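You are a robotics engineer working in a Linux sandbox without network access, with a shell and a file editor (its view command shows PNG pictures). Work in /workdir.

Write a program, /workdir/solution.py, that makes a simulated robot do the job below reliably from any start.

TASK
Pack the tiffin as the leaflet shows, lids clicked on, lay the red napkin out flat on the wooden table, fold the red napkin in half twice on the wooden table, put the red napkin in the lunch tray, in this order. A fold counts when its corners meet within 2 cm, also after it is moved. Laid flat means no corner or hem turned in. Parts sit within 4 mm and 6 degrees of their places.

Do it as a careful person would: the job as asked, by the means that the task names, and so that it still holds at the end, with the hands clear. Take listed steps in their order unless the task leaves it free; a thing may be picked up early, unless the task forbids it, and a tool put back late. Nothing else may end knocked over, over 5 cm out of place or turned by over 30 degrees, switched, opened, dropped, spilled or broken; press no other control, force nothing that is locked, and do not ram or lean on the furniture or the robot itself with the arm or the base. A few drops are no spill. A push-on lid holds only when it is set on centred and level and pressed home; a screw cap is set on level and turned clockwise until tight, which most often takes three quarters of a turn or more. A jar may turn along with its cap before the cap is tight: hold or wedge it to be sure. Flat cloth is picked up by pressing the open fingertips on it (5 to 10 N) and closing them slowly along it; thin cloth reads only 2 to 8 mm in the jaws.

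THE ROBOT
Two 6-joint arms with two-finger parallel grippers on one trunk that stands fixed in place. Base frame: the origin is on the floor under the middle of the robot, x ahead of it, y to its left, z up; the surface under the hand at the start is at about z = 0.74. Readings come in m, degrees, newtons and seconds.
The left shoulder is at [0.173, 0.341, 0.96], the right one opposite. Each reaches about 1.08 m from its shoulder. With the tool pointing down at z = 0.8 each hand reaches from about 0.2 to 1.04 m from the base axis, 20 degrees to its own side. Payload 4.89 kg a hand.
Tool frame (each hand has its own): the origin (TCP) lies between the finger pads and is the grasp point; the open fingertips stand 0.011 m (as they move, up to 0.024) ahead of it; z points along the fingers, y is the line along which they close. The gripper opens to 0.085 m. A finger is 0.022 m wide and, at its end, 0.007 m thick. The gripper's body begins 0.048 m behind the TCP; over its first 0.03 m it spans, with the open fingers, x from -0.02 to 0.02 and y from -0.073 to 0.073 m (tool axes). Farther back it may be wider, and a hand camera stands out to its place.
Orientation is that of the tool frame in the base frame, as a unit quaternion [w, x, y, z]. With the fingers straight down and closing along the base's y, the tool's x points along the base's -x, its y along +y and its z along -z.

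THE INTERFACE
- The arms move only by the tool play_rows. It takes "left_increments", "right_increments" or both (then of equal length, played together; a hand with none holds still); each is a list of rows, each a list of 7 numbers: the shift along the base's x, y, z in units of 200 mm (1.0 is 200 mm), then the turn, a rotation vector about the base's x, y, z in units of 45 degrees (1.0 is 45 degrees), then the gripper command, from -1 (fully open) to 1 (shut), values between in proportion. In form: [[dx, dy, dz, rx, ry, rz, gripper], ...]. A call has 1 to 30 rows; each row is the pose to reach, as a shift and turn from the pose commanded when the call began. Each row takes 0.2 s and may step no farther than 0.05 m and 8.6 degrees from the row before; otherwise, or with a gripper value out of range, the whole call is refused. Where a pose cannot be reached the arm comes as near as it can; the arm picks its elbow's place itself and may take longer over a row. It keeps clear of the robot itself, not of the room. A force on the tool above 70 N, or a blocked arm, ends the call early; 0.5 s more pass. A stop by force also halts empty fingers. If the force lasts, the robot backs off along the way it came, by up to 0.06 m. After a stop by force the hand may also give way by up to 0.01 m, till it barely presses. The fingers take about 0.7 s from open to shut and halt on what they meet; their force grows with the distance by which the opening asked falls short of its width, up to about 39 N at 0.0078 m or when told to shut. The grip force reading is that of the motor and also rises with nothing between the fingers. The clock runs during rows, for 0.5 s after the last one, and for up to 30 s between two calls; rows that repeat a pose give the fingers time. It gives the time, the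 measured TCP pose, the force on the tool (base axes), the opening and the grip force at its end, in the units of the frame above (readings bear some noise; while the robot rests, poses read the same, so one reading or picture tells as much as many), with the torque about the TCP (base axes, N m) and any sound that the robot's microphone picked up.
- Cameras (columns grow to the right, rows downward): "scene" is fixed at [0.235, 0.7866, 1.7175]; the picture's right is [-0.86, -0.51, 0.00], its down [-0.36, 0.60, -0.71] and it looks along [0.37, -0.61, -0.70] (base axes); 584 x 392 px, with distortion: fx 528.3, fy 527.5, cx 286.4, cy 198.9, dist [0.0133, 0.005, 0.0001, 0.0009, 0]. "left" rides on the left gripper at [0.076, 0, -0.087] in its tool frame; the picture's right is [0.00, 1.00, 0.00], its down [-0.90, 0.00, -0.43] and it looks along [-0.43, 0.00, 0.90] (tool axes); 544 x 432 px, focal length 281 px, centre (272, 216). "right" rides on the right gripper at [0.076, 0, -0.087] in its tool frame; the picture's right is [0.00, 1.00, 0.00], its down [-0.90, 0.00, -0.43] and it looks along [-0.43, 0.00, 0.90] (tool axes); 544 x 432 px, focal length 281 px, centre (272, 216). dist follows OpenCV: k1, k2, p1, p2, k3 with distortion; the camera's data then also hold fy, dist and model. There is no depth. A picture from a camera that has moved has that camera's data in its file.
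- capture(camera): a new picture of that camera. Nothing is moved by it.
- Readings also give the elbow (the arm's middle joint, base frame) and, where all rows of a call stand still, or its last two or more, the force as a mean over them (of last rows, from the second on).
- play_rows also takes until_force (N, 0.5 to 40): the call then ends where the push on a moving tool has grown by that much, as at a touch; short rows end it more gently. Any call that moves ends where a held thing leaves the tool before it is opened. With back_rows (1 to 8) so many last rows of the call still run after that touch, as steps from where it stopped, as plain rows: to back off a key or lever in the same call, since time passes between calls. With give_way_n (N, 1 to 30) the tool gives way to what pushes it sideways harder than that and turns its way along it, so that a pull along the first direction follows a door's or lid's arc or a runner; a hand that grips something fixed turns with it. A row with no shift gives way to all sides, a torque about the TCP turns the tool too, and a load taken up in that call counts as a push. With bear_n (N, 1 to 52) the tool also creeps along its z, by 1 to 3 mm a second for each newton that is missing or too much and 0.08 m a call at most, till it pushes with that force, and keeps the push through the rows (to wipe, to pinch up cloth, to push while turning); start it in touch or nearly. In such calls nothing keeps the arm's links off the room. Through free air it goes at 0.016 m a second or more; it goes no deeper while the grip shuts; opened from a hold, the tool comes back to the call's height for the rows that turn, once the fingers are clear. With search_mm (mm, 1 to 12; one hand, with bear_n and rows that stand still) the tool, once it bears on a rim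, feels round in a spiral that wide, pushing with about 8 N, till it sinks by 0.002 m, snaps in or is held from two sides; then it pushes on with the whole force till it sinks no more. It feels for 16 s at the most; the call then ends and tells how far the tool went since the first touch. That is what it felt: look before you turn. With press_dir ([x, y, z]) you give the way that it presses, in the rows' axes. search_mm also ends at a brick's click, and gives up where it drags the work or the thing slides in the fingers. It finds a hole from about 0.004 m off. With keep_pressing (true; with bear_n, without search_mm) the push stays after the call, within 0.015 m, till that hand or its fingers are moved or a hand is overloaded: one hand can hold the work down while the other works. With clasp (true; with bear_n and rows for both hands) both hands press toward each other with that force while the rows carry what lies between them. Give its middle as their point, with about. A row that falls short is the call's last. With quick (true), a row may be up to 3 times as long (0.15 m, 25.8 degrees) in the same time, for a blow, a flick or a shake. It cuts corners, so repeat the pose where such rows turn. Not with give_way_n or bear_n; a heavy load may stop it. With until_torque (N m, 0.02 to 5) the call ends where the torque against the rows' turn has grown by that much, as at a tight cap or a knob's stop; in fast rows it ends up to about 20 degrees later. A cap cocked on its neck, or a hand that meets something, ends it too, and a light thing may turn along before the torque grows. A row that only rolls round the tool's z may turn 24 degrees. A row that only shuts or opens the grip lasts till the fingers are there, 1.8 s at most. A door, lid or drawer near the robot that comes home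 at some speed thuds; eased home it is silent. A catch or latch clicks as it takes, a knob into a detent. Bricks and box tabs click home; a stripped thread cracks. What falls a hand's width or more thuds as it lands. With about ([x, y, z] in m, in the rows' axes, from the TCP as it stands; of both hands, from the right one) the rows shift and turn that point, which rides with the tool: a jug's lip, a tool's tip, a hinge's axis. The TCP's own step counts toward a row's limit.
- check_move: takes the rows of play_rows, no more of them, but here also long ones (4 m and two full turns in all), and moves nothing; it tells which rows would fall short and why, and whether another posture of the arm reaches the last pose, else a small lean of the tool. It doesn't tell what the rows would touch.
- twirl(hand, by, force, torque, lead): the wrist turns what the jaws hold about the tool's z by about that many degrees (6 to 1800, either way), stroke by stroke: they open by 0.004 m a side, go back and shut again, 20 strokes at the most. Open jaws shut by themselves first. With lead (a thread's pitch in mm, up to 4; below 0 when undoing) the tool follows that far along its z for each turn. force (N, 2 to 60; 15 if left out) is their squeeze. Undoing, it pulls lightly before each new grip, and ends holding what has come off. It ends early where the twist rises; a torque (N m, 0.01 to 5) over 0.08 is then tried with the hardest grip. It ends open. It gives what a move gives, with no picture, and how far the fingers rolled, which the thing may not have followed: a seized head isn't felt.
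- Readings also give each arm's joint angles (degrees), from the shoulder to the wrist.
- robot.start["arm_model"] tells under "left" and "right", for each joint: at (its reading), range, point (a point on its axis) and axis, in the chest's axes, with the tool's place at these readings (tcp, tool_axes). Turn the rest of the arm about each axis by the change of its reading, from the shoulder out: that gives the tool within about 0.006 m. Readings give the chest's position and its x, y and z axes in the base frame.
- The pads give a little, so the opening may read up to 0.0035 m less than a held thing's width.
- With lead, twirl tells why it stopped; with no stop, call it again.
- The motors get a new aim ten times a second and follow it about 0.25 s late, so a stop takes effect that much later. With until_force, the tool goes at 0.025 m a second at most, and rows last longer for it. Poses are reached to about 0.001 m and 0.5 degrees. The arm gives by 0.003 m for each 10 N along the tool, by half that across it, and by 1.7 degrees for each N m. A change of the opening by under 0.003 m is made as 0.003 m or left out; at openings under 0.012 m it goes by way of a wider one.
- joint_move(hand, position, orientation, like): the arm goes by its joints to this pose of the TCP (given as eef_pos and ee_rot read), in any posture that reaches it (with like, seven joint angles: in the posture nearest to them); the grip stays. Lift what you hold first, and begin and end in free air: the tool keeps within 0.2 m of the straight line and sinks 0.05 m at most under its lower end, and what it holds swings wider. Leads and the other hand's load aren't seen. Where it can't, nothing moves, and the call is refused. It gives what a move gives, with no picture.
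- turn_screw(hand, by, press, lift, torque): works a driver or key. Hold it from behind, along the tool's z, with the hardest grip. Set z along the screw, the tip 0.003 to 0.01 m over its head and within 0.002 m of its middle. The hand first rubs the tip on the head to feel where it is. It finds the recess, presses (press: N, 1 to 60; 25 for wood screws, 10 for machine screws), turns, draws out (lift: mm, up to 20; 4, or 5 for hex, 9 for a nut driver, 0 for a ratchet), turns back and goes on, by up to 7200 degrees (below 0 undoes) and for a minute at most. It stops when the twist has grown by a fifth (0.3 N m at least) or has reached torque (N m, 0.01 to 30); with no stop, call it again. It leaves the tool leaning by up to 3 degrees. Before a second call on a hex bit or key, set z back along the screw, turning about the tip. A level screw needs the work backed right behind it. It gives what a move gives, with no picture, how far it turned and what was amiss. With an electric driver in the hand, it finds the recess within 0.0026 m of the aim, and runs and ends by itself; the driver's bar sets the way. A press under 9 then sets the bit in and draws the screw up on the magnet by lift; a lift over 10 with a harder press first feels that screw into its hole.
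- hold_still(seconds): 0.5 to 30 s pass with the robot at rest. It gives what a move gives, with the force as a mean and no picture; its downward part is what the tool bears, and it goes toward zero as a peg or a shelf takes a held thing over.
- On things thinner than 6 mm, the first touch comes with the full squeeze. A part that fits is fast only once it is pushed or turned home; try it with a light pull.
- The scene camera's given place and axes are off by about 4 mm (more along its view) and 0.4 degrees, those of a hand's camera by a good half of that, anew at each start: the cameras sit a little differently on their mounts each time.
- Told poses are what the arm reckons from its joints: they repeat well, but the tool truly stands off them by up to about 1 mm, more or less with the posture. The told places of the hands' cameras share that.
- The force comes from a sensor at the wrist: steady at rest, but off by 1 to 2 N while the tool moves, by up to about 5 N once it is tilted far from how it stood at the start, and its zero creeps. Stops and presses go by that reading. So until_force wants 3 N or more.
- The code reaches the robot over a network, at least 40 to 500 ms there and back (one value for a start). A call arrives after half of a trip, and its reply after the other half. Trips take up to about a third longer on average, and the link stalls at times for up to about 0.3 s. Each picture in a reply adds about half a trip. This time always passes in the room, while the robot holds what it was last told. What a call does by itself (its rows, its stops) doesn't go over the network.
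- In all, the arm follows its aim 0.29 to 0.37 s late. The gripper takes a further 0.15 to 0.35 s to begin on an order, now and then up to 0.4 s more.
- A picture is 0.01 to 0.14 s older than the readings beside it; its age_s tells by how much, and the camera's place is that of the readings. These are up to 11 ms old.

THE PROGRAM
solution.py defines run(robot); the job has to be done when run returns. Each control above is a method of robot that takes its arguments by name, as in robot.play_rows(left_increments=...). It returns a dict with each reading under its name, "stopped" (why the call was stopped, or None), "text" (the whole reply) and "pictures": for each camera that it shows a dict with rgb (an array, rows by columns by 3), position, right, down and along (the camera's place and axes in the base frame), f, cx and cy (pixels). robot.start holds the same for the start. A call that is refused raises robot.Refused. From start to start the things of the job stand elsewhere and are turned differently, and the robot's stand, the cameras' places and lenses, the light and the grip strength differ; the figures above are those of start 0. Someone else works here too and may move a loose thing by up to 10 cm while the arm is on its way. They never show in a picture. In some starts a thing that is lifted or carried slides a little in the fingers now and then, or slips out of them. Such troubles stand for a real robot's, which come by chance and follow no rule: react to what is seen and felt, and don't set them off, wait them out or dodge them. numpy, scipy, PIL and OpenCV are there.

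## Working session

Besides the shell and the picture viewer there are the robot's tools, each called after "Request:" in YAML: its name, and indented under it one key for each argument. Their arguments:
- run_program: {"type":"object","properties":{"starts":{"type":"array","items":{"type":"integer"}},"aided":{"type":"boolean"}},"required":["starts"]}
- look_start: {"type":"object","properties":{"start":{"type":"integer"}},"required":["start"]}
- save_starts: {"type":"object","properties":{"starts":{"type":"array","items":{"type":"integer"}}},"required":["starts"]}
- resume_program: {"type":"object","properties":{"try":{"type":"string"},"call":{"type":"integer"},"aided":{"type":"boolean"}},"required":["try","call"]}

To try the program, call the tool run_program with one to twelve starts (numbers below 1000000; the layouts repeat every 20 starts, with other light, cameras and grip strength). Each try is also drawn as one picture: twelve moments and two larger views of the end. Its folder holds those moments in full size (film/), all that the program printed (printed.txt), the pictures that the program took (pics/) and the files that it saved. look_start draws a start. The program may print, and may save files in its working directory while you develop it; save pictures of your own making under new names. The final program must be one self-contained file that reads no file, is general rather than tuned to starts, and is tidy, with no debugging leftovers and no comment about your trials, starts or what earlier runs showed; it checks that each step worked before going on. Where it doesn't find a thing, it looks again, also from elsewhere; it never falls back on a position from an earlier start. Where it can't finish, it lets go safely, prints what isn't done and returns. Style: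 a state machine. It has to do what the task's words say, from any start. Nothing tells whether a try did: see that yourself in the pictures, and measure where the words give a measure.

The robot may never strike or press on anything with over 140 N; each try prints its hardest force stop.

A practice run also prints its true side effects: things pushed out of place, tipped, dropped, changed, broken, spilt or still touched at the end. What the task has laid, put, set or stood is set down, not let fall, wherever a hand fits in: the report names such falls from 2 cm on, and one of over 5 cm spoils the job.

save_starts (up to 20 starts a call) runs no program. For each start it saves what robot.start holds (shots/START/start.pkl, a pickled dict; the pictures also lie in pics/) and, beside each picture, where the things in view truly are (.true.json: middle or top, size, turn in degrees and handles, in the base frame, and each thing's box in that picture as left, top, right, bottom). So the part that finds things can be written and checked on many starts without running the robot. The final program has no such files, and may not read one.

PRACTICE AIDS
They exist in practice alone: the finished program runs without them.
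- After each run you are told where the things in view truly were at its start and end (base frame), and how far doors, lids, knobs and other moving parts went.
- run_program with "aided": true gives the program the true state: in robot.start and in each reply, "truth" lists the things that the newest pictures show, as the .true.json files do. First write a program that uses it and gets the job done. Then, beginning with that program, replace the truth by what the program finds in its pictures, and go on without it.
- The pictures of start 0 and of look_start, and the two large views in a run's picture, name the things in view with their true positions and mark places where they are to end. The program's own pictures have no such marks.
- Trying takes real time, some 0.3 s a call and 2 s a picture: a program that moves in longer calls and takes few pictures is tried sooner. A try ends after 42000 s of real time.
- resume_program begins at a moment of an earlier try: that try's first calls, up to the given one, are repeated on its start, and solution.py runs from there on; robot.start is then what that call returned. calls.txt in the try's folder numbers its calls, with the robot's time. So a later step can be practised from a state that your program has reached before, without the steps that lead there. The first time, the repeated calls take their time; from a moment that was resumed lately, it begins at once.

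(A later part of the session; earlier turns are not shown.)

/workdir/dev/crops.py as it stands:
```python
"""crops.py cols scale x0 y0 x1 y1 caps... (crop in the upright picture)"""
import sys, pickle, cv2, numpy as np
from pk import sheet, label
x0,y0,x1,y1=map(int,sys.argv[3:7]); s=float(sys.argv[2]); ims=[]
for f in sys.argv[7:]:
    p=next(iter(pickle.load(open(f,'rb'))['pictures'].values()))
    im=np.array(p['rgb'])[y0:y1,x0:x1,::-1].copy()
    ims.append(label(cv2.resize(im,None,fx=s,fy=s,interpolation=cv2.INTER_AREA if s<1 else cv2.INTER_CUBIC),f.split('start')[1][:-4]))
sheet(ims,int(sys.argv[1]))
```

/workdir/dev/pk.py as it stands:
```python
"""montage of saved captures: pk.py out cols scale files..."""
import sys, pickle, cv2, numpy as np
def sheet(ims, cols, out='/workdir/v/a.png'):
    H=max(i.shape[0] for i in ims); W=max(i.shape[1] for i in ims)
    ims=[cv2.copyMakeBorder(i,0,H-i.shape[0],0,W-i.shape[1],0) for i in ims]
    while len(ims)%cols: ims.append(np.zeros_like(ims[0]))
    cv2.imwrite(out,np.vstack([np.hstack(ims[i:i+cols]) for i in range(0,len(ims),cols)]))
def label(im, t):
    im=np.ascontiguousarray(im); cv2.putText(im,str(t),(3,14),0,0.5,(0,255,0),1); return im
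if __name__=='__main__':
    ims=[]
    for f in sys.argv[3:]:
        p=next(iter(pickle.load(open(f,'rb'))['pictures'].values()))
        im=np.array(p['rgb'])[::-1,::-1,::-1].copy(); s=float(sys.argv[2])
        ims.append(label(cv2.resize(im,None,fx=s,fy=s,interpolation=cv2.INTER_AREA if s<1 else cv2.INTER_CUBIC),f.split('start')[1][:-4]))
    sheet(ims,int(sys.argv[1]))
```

```bash
cd /workdir/dev && cat off.py && python3 crops.py 4 0.5 0 0 544 432 ../runs/063_start9/cap_099.pkl ../runs/063_start9/cap_10[0-2].pkl
```

```text
"""offline access to the program's perception"""
import glob, pickle, re, sys
exec(''.join(l for f in sorted(glob.glob('/workdir/src/*.py')) for l in open(f) if '#DBG' not in l))
np.set_printoptions(precision=1, suppress=True, linewidth=200)
def load(run, n):
    r = pickle.load(open(f'{run}/cap_{int(n):03d}.pkl', 'rb')); h = next(iter(r['pictures'])); s = r['state']
    c = Camera(); c.mount, c.wood_sum = r['mount'], r['wood_sum'].copy()
    v = c.view(r['pictures'][h], np.array(s[h + '_eef_pos']), Rotation.from_quat(np.roll(s[h + '_ee_rot'], -1)), s[h + '_finger_gap'])
    t = r.get('truth') or []; t = t.get('things', t) if isinstance(t, dict) else t
    v.truth = {x['name']: x for x in t}; v.hand = h
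    return v
def runs(n): return sorted(glob.glob(f'/workdir/runs/{n}_*'), key=lambda d: int(d.split('start')[1]))
```

View /workdir/v/a.png

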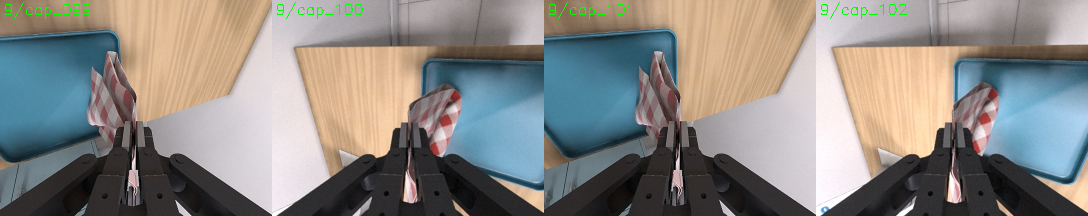

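```bash
cd /workdir; wc -l src/*; cat src/a_head.py src/b_view.py src/d_rig.py
```

```text
   75 src/a_head.py
  120 src/b_view.py
  235 src/c_rims.py
  113 src/d_rig.py
  383 src/e_tiffin.py
  166 src/f_sheet.py
  120 src/g_cloth.py
  305 src/h_napkin.py
  172 src/z_run.py
 1689 total
"""Packs the tiffin, lays the napkin out flat, folds it twice and puts it in the tray.

Lengths are in metres and in the base frame, angles in degrees, forces in newtons.
"""
import collections
import contextlib
import enum
import itertools
from dataclasses import dataclass
from typing import Callable

import cv2
import numpy as np
from scipy import ndimage
from scipy.optimize import least_squares
from scipy.spatial.transform import Rotation

LEFT, RIGHT = 'left', 'right'
TABLE = 0.740
BOARD = TABLE + 0.008
OPEN = 0.085
UP = np.array([0.0, 0.0, 1.0])
ARM_BASES = {LEFT: np.array([0.06, 0.42]), RIGHT: np.array([0.06, -0.42])}


class Trouble(Exception):
    """A step did not work out."""


# ---------------------------------------------------------------- geometry

def at(point, z):
    return np.array([point[0], point[1], z], float)


def length(vector):
    return float(np.linalg.norm(vector))


def unit(vector):
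    return np.asarray(vector, float) / max(length(vector), 1e-9)


def heading(vector):
    return float(np.degrees(np.arctan2(vector[1], vector[0])))


def toward(angle):
    return np.array([np.cos(np.radians(angle)), np.sin(np.radians(angle)), 0.0])


def turn(axis, angle):
    return Rotation.from_rotvec(unit(axis) * angle, degrees=True)


def swing(start, end):
    """The shortest turn that takes one unit vector to another."""
    return turn(np.cross(start, end), np.degrees(np.arccos(np.clip(start @ end, -1, 1))))


def down(yaw=0.0):
    """Fingers straight down; at yaw 0 they close along y and the camera is on the robot's side."""
    return turn(UP, yaw) * turn([0, 1, 0], 180)


def tip_length(gap):
    """How far the fingertips stand ahead of the TCP at this opening."""
    return float(np.interp(gap, [0, 0.02, 0.04, 0.06, 0.073, OPEN], [0.024, 0.024, 0.0228, 0.0193, 0.0158, 0.011]))


def stretch(hand, point):
    """How far a point lies beyond the easy reach of a hand that points straight down."""
    return max(0.0, length(point[:2] - ARM_BASES[hand]) - 0.84)


# ---------------------------------------------------------------- pictures

class View:
    """A hand camera's picture. What the fingers hide, or lies outside it, reads as NaN."""

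    def __init__(self, picture, tcp, rot, gap, mount, gains):
        self.picture, self.tcp, self.rot = picture, tcp, rot
        self.remount(mount)
        self.raw = np.array(picture['rgb'], np.float32)
        self.balanced = cv2.GaussianBlur(np.float32(np.minimum(self.raw * gains, 255 * gains.min())), (0, 0), 0.7)
        hidden = self._fingers(gap)
        self.raw[hidden] = self.balanced[hidden] = np.nan

    def remount(self, mount):
        """Corrects the told camera pose by a shift and a turn in the camera's own axes."""
        axes = np.column_stack([self.picture[key] for key in ('right', 'down', 'along')])
        self.origin = np.asarray(self.picture['position']) + axes @ mount[:3]
        self.axes = axes @ Rotation.from_rotvec(mount[3:]).as_matrix()

    def _fingers(self, gap):
        inner, tip = gap / 2 - 0.002, tip_length(gap) + 0.002
        sections = [(tip, 0.013, inner, inner + 0.011), (tip - 0.036, 0.013, inner, inner + 0.019),
                    (tip - 0.056, 0.020, inner * 0.7, inner + 0.032), (-0.07, 0.020, 0.0, 0.075)]
        mask = np.zeros(self.raw.shape[:2], np.uint8)
        for side in (-1, 1):
            for pair in zip(sections, sections[1:]):
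                box = [[x, side * y, z] for z, half, *span in pair for x in (-half, half) for y in span]
                outline = self.pixels(self.tcp + self.rot.apply(box))
                cv2.fillConvexPoly(mask, cv2.convexHull(outline.astype(np.int32)), 1)
        return mask > 0

    def pixels(self, points):
        local = (points - self.origin) @ self.axes
        depth = np.maximum(local[..., 2:], 1e-3)
        return local[..., :2] / depth * self.picture['f'] + [self.picture['cx'], self.picture['cy']]

    def on_plane(self, pixels, point, normal):
        """Where the pixels' rays meet a plane."""
        flat = (pixels - [self.picture['cx'], self.picture['cy']]) / self.picture['f']
        rays = np.column_stack([flat, np.ones(len(flat))]) @ self.axes.T
        return self.origin + rays * ((point - self.origin) @ normal / (rays @ normal))[:, None]

    def colours(self, points, raw=False):
        pixels = self.pixels(points).astype(np.float32).reshape(-1, points.shape[-2], 2)
        rgb = cv2.remap(self.raw if raw else self.balanced, pixels, None, cv2.INTER_LINEAR, borderValue=(np.nan,) * 3)
        return rgb.reshape(points.shape)


class Camera:
    """What is learnt about a hand camera: how it sits on its mount, and its colour cast."""
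    WOOD = np.array([1.0, 0.82, 0.62])

    def __init__(self):
        self.mount = np.zeros(6)
        self.wood_sum = self.WOOD.copy()

    def view(self, picture, tcp, rot, gap):
        colours = np.asarray(picture['rgb'], float)[::3, ::3].reshape(-1, 3)
        r, g, b = colours.T
        wood = colours[(r > 120) & (r < 245) & (g > 0.68 * r) & (g < r) & (b > 0.35 * r) & (b < 0.85 * g)]
        if len(wood):
            self.wood_sum += len(wood) * np.median(wood / wood[:, :1], 0)
        gains = self.WOOD / self.wood_sum
        return View(picture, tcp, rot, gap, self.mount, gains / gains[1])


def plan_grid(centre, half, step):
    """A level square of points; its rows run along x and its columns along y."""
    ticks = np.arange(-half, half + step / 2, step)
    return centre + np.stack(np.meshgrid(ticks, ticks, 0.0, indexing='ij'), -1)[:, :, 0]


def grey(rgb):
    return rgb.mean(-1)


def white(rgb):
    return rgb.min(-1)


def blue(rgb):
    return rgb[..., 2]


def yellow(rgb):
    return np.minimum(rgb[..., 0], rgb[..., 1]) - rgb[..., 2]


def lemon(rgb):
    """Above zero for yellows, below for wood and browns."""
    return 2.5 * rgb[..., 1] - 1.5 * rgb[..., 0] - rgb[..., 2]


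def orange(rgb):
    return rgb[..., 0] - rgb[..., 1]


def cyan(rgb):
    return np.minimum(rgb[..., 1], rgb[..., 2]) - rgb[..., 0]


def navy(rgb):
    return rgb[..., 2] - np.maximum(rgb[..., 0], rgb[..., 1]) - np.abs(rgb[..., 0] - rgb[..., 1])


def patch_corners(grid, mask):
    """The corners of the rectangle round the largest patch of a plan mask; None if there is none."""
    mask = ndimage.binary_opening(mask, np.ones((2, 2)))
    labels, count = ndimage.label(ndimage.binary_dilation(mask))
    if not count:
        return None
    largest = mask & (labels == np.bincount(labels[mask]).argmax())
    return cv2.boxPoints(cv2.minAreaRect(grid[largest][:, :2].astype(np.float32))).astype(float)


def depth_inside(corners, point):
    """How far a point lies inside an outline; below zero outside it."""
    return cv2.pointPolygonTest(np.float32(corners)[:, :2].copy(), (float(point[0]), float(point[1])), True)


# ---------------------------------------------------------------- moving the arms

@dataclass
class Pose:
    pos: np.ndarray
    rot: Rotation
    gap: float

    def shifted(self, shift):
        return Pose(self.pos + shift, self.rot, self.gap)

    def at_height(self, z):
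        return Pose(at(self.pos, z), self.rot, self.gap)

    def opened(self, gap):
        return Pose(self.pos, self.rot, gap)


class Rig:
    """Moves the hands to absolute poses, and keeps the latest readings and sounds."""

    def __init__(self, robot):
        self.robot, self.readings = robot, robot.start
        self.cameras = {LEFT: Camera(), RIGHT: Camera()}
        self.aims = {hand: Pose(self.pos(hand), self.rot(hand), min(self.gap(hand), OPEN)) for hand in self.cameras}
        self.sounds = ''

    def pos(self, hand):
        return np.array(self.readings[hand + '_eef_pos'], float)

    def rot(self, hand):
        return Rotation.from_quat(np.roll(self.readings[hand + '_ee_rot'], -1))

    def gap(self, hand):
        return float(self.readings[hand + '_finger_gap'])

    def force(self, hand):
        return np.array(self.readings[hand + '_contact_force'], float)

    def here(self, hand):
        return Pose(self.pos(hand), self.rot(hand), self.aims[hand].gap)

    def look(self, hand):
        reply = self.robot.capture(camera=hand)
        keep(self, hand, reply)  #DBG
        return self.cameras[hand].view(reply['pictures'][hand], self.pos(hand), self.rot(hand), self.gap(hand))

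    def _row(self, hand, goal, share):
        aim = self.aims[hand]
        shift, twist = (goal.pos - aim.pos) / 0.2, (goal.rot * aim.rot.inv()).as_rotvec(degrees=True) / 45
        grip = 1 - 2 * (aim.gap + share * (goal.gap - aim.gap)) / OPEN
        return [float(value) for value in (*shift * share, *twist * share, np.clip(grip, -1, 1))]

    def first_in_reach(self, choices, goals_for):
        """The first choice whose goals the arms can reach from where they are."""
        for choice in choices:
            rows = {hand + '_increments': [self._row(hand, goal, share) for share in (0.5, 1)]
                    for hand, goal in goals_for(choice).items()}
            if 'fall short' not in self.robot.check_move(**rows)['text']:
                print(' PEEK choice', choice)  #DBG
                return choice
        raise Trouble('the place is out of reach')

    def play(self, goals, step=0.045, rows=1, hold=0, **options):
        """Moves the hands together on straight lines. Gives the reason if the robot stopped early."""
        while True:
            count = rows
            for hand, goal in goals.items():
                angle = np.degrees((goal.rot * self.aims[hand].rot.inv()).magnitude())
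                count = max(count, int(np.ceil(max(length(goal.pos - self.aims[hand].pos) / step, angle / 8.4))))
            now = min(count, 30 - hold)
            shares = [row / count for row in range(1, now + 1)] + [now / count] * hold
            self.readings = self.robot.play_rows(**options, **{
                hand + '_increments': [self._row(hand, goal, share) for share in shares] for hand, goal in goals.items()})
            self.sounds += str(self.readings.get('heard', ''))
            for hand, goal in goals.items():
                on_goal = length(self.pos(hand) - goal.pos) < 0.0015 and (self.rot(hand) * goal.rot.inv()).magnitude() < 0.015
                as_told = on_goal and not self.readings['stopped'] and 'bear_n' not in options
                self.aims[hand] = goal if as_told else self.here(hand).opened(goal.gap)
            played(self, goals, options)  #DBG
            if self.readings['stopped'] or now == count:
                return self.readings['stopped']

    def move(self, goals, step=0.045, within=0.004):
        """Moves through free air and makes sure that the hands arrive."""
        for _ in range(3):
            stopped = self.play(goals, step)
            if stopped and 'left the tool' not in stopped:
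                raise Trouble('a hand met something on its way')
            if not stopped and all(length(self.pos(hand) - goal.pos) < within for hand, goal in goals.items()):
                return
        raise Trouble('a hand cannot get to where it should')

    def travel(self, goals, clear, step=0.045, within=0.004):
        """Goes up to a clear height, across, and down again."""
        low = {hand: self.aims[hand].at_height(clear) for hand in goals if self.pos(hand)[2] < clear - 0.01}
        if low:
            self.move(low, min(step, 0.03), within=max(within, 0.03))
        if any(goal.pos[2] < clear - 0.01 for goal in goals.values()):
            self.move({hand: goal.at_height(max(goal.pos[2], clear)) for hand, goal in goals.items()}, step, 0.05)
        self.move(goals, step, within)

    def feel(self, goals, force=4.0, step=0.004):
        """Moves slowly until the goal or a touch. Says whether it touched."""
        return bool(self.play(goals, step, until_force=force))

    def grip(self, hands, gap, rows=1, **options):
        self.play({hand: self.aims[hand].opened(gap) for hand in hands}, rows=rows, hold=1, **options)

    def press(self, hands, force, rows=5, **options):
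        self.play({hand: self.aims[hand] for hand in hands}, rows=rows, bear_n=force, press_dir=[0, 0, -1], **options)
```

```bash
cd /workdir; cat src/f_sheet.py src/g_cloth.py
```

```text
# ---------------------------------------------------------------- finding the napkin, the tray and the table's edge

SIDE = 0.35
CLOTH_TOP = TABLE + 0.003
TRAY_RIM = TABLE + 0.018
PLAN_STEP = 0.0012
AHEAD, LEFTWARD, BACK = toward(0), toward(90), toward(180)


@dataclass
class Sheet:
    """The napkin as it is seen from above."""
    grid: np.ndarray
    colours: np.ndarray     # at the points of that grid
    outline: np.ndarray
    corners: np.ndarray     # of the four straight sides that fit the outline: far left, far right, near right, near left

    @property
    def centre(self):
        return self.corners.mean(0)

    @property
    def share(self):
        """Its area as a share of the whole napkin's."""
        return cv2.contourArea(np.float32(self.outline[:, :2])) / SIDE ** 2

    @property
    def sides(self):
        """The lengths of its far, right, near and left side."""
        return np.linalg.norm(np.roll(self.corners, -1, 0) - self.corners, axis=-1)

    @property
    def skew(self):
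        """By how much the diagonal from the far left is longer than the other."""
        return length(self.corners[0] - self.corners[2]) - length(self.corners[1] - self.corners[3])

    @property
    def dents(self):
        """By how much the outline falls short of each corner."""
        return np.array([max(0.0, -depth_inside(self.outline, corner)) for corner in self.corners])

    def measures(self, long, wide, leeway):
        """Whether it fills a rectangle of about this size."""
        misses = min(np.abs(self.sides - np.roll([long, wide] * 2, shift)).max() for shift in (0, 1))
        return misses < leeway and abs(self.share * SIDE ** 2 - long * wide) < 0.4 * leeway * (long + wide)

    def tip(self, way):
        """The point of the outline that lies farthest one way."""
        return self.outline[np.argmax(self.outline @ way)]

    def pointing(self, tip):
        """The heading in which a tip of the outline points."""
        distances = np.linalg.norm(self.outline - tip, axis=-1)
        return heading(tip - self.outline[(distances > 0.01) & (distances < 0.045)].mean(0))


def mosaic(views, grid):
    """The colours at a grid's points, each from the view that looks down on it most steeply."""
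    colours = np.array([view.colours(grid, raw=True) for view in views])
    slants = np.array([np.linalg.norm(grid - view.origin, axis=-1) / (view.origin[2] - TABLE) for view in views])
    best = np.where(np.isnan(colours[..., 0]), np.inf, slants).argmin(0)
    return np.take_along_axis(colours, best[None, ..., None], 0)[0]


def red_checks(colours):
    r, g, b = np.moveaxis(colours, -1, 0)
    return ndimage.binary_opening((r - g > 0.33 * r) & (np.abs(g - b) < 0.4 * (r - g)) & (r > 50), np.ones((3, 3)))


def largest_patch(mask):
    labels, count = ndimage.label(mask)
    return labels == np.bincount(labels[mask]).argmax() if count else mask


def cloth_mask(colours):
    """Where a plan shows the napkin: its red checks, grown out to the border with the table."""
    r, g, b = np.moveaxis(colours, -1, 0)
    red = red_checks(colours)
    red &= largest_patch(ndimage.distance_transform_edt(~red) * PLAN_STEP < 0.025)
    if red.sum() * PLAN_STEP ** 2 < 0.002:
        return None
    away = ndimage.distance_transform_edt(~red) * PLAN_STEP
    core = ndimage.distance_transform_edt(away < 0.02) * PLAN_STEP > 0.022
    kinds = np.select([core, (away > 0.04) | np.isnan(r)], [cv2.GC_FGD, cv2.GC_BGD], cv2.GC_PR_BGD).astype(np.uint8)
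    tints = np.nan_to_num(np.stack([50 + 3 * (g - b), 100 + 0.4 * (r - g), 0.2 * g], -1)).clip(0, 255).astype(np.uint8)
    cv2.grabCut(tints, kinds, None, None, None, 4, cv2.GC_INIT_WITH_MASK)
    return largest_patch(ndimage.binary_opening(np.isin(kinds, (cv2.GC_FGD, cv2.GC_PR_FGD)), np.ones((3, 3))))


def fit_corners(outline):
    """The corners of four straight sides that fit an outline, clockwise from the far left."""
    corners = cv2.boxPoints(cv2.minAreaRect(np.float32(outline))).astype(float)
    corners = corners[np.argsort([(90 - heading(corner - corners.mean(0))) % 360 for corner in corners])]
    for reach in (0.05, 0.012):
        normals, offsets = [], []
        for start, end in zip(corners, np.roll(corners, -1, 0)):
            way = unit(end - start)
            along, across = (outline - (start + end) / 2) @ way, (outline - start) @ [-way[1], way[0]]
            near = outline[(np.abs(along) < 0.42 * length(end - start)) & (np.abs(across) < reach)]
            line = cv2.fitLine(np.float32(np.vstack([near, start, end]) * 1000), cv2.DIST_L1, 0, 0.01, 0.001).ravel()
            normals.append([-line[1], line[0]])
            offsets.append(normals[-1] @ line[2:] / 1000)
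        corners = np.array([np.linalg.lstsq([normals[side - 1], normals[side]], [offsets[side - 1], offsets[side]],
                                            rcond=None)[0] for side in range(4)], float)
    return corners


def find_sheet(views, around, edge):
    """As much of the napkin as lies beyond the table's edge and within 0.3 m of a point; None if there is none."""
    grid = plan_grid(around, 0.3, PLAN_STEP)
    colours = mosaic(views, grid)
    mask = cloth_mask(np.where(grid[..., :1] > edge, colours, np.nan))
    if mask is None:
        return None
    columns, rows = cv2.findContours(mask.astype(np.uint8), cv2.RETR_EXTERNAL, cv2.CHAIN_APPROX_NONE)[0][0][:, 0].T
    outline = grid[rows, columns]
    return Sheet(grid, colours, outline, np.array([at(corner, CLOTH_TOP) for corner in fit_corners(outline[:, :2])]))


def still_there(sheet, view, point):
    """Whether a close picture shows the napkin round a point as it was seen before."""
    slack, half = round(0.009 / PLAN_STEP), round(0.06 / PLAN_STEP)
    row, column = np.clip(np.round((point - sheet.grid[0, 0])[:2] / PLAN_STEP).astype(int),
                          half + slack, len(sheet.grid) - half - slack)
    now = orange(view.colours(sheet.grid[row - half:row + half, column - half:column + half], raw=True))
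    half += slack
    before = orange(sheet.colours[row - half:row + half, column - half:column + half])
    likeness = cv2.matchTemplate(np.nan_to_num(before), np.nan_to_num(now), cv2.TM_CCOEFF_NORMED,
                                 mask=np.float32(np.isfinite(now)))
    print('  likeness', round(float(np.nan_to_num(likeness).max()), 2), (np.array(np.unravel_index(np.nan_to_num(likeness).argmax(), likeness.shape)) - slack) * 1.2)  #DBG
    return np.nan_to_num(likeness).max() > 0.6


def teal(colours):
    r, g, b = np.moveaxis(colours, -1, 0)
    return (g > 1.35 * r) & (b > 1.35 * r) & (b < 1.5 * g) & (g > 30)


def find_tray(view):
    """The corners of as much of the tray as a view shows; None if it shows none."""
    grid = plan_grid(at(view.tcp, TRAY_RIM), 0.45, 0.002)
    corners = patch_corners(grid, teal(view.colours(grid)))
    return None if corners is None else np.array([at(corner, TRAY_RIM) for corner in corners])


def tray_shift(views, corners):
    """How far the tray has moved from these corners, by views in which it is partly hidden."""
    step, reach = 0.003, 40
    grid = plan_grid(corners.mean(0), 0.3, step)
    plans = [view.colours(grid) for view in views]
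    votes = sum(teal(plan) - 0.2 * np.isfinite(plan[..., 0]) for plan in plans)
    shape = [[depth_inside(corners, point) > 0 for point in row] for row in grid[reach:-reach, reach:-reach]]
    scores = cv2.matchTemplate(np.float32(votes), np.float32(shape), cv2.TM_CCORR)
    return at(np.argwhere(scores > scores.max() - 1).mean(0) - reach, 0) * step


def find_wood(view, point, way, reach, half_width):
    """Where bare wood begins on a line through a point; None if the view shows no such border within reach."""
    line = point + np.arange(-reach, reach, 0.001)[:, None] * way
    grid = line[:, None] + np.linspace(-half_width, half_width, 80)[:, None] * np.cross(UP, way)
    r, g, b = np.moveaxis(view.colours(grid, raw=True), -1, 0)
    warmth = (g - b) / (g + 10)
    rise = ndimage.gaussian_filter1d(np.percentile(np.nan_to_num(warmth[6:] - warmth[:-6]), 35, axis=1), 2)
    return line[3 + rise.argmax()] if rise.max() > 0.045 else None


# ---------------------------------------------------------------- handling cloth

CLEAR = 0.91    # the TCP's height for moves across the table
AJAR = 0.014    # an opening at which the fingers press on cloth without catching it
OUTWARD = {LEFT: 1, RIGHT: -1}


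def tips_at(point, yaw, gap, lean=0.0, roll=0.0, height=0.0):
    """The pose with the fingertips round a point, at a height over the table.

    The wrist leans to the camera's side, and rolls toward the finger on the tool's +y side.
    """
    rot = turn(toward(yaw), -roll) * turn(toward(yaw - 90), lean) * down(yaw)
    lowest = TABLE + 0.001 + 0.011 * np.sin(np.radians(abs(lean)))
    return Pose(at(point, lowest + height) - rot.apply([0, 0, tip_length(gap)]), rot, gap)


def side_by_side(points, tilt, height=0.0, gap=0.0, lean=12.0):
    """The poses of both hands on a hem that runs from right to left, with the cameras outside.

    The wrists tilt away from the robot or, below zero, toward it. The left one also leans outward.
    """
    yaw = heading(points[LEFT] - points[RIGHT])
    return {LEFT: tips_at(points[LEFT], yaw - 180, gap, lean, tilt, height),
            RIGHT: tips_at(points[RIGHT], yaw, gap, -3, -tilt, height + 0.001)}


def shifted(poses, shift):
    return {hand: pose.shifted(shift) for hand, pose in poses.items()}


def moved(points, shift):
    return {hand: point + shift for hand, point in points.items()}


class ClothHands:
    """Presses, drags, pinches and releases cloth with one hand or both."""

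    def __init__(self, rig):
        self.rig = rig
        self.doubted = None     # where the napkin lay when it last seemed to have moved

    def hover(self, poses, sheet):
        """Goes to just above the poses and makes sure that the napkin still lies as it was seen."""
        self.rig.travel(shifted(poses, 0.03 * UP), CLEAR)
        if self.doubted is not None and length(sheet.centre - self.doubted) < 0.004:
            return
        hand = min(poses)
        if not still_there(sheet, self.rig.look(hand), poses[hand].pos):
            self.doubted = sheet.centre
            raise Trouble('the napkin is no longer where it was')

    def bear_on(self, poses, force):
        """Lowers the fingertips until they are felt to bear on the cloth."""
        rig = self.rig
        rig.move(shifted(poses, 0.006 * UP), step=0.01)
        idle = {hand: rig.force(hand)[2] for hand in poses}
        for _ in range(4):
            heights = {hand: rig.pos(hand)[2] for hand in poses}
            rig.press(poses, force, rows=6)
            if all(rig.force(hand)[2] > 0.65 * force + 0.35 * idle[hand] or rig.pos(hand)[2] > heights[hand] - 0.0003 for hand in poses):
                return
        raise Trouble('the fingertips find nothing to bear on')

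    def rub(self, goals, force, **pace):
        """Moves the hands or their fingers while they keep bearing on the cloth."""
        for _ in range(4):
            if not self.rig.play(goals, bear_n=force, press_dir=[0, 0, -1], **pace):
                return
        raise Trouble('the fingertips cannot move along the table')

    def slide(self, shifts, force, angle=0.0):
        """Slides and turns the cloth under the fingertips."""
        aims = self.rig.aims
        self.rub({hand: Pose(aims[hand].pos + at(shift, 0), turn(UP, angle) * aims[hand].rot, aims[hand].gap)
                  for hand, shift in shifts.items()}, force, step=0.008, rows=1 + int(abs(angle) / 4))

    def gather(self, inward, force, gap, rows):
        """Opens or closes the fingers along the cloth. Each hand follows on its inward way, so that one finger stays put."""
        aims = self.rig.aims
        self.rub({hand: aims[hand].shifted(way * (aims[hand].gap - max(gap, 0.005)) / 2).opened(gap)
                  for hand, way in inward.items()}, force, rows=rows, hold=2)

    def pinch(self, inward, force):
        """Gathers a pleat between the fingers."""
        self.gather(inward, force, AJAR, 11)
        self.gather(inward, force, 0.0, 1)
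        self.shut(inward)

    def shut(self, hands):
        """Waits until the fingers have shut on the cloth."""
        for _ in range(4):
            gaps = {hand: self.rig.gap(hand) for hand in hands}
            self.rig.grip(hands, 0.0, rows=3)
            if all(self.rig.gap(hand) > gap - 0.0005 for hand, gap in gaps.items()):
                return

    def unpinch(self, inward, force, gap):
        """Opens the fingers along the cloth, which draws the pinched pleat flat."""
        self.gather(inward, force, AJAR, 1)
        self.gather(inward, force, gap, 7)
        self.withdraw(inward)

    def holds(self, hand):
        return self.rig.aims[hand].gap == 0 and 0.0008 < self.rig.gap(hand) < AJAR

    def carry(self, poses, step=0.015):
        """Moves the hands that hold the cloth, and makes sure that they still do."""
        self.rig.move(poses, step, within=0.012)
        if not all(map(self.holds, poses)):
            raise Trouble('the napkin is not in the fingers')

    def withdraw(self, hands, away=0.06 * UP):
        self.rig.move({hand: self.rig.aims[hand].shifted(away) for hand in hands}, step=0.015, within=0.03)

    def release(self, hands, gap, away=0.06 * UP):
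        self.rig.grip(hands, gap)
        self.withdraw(hands, away)
```

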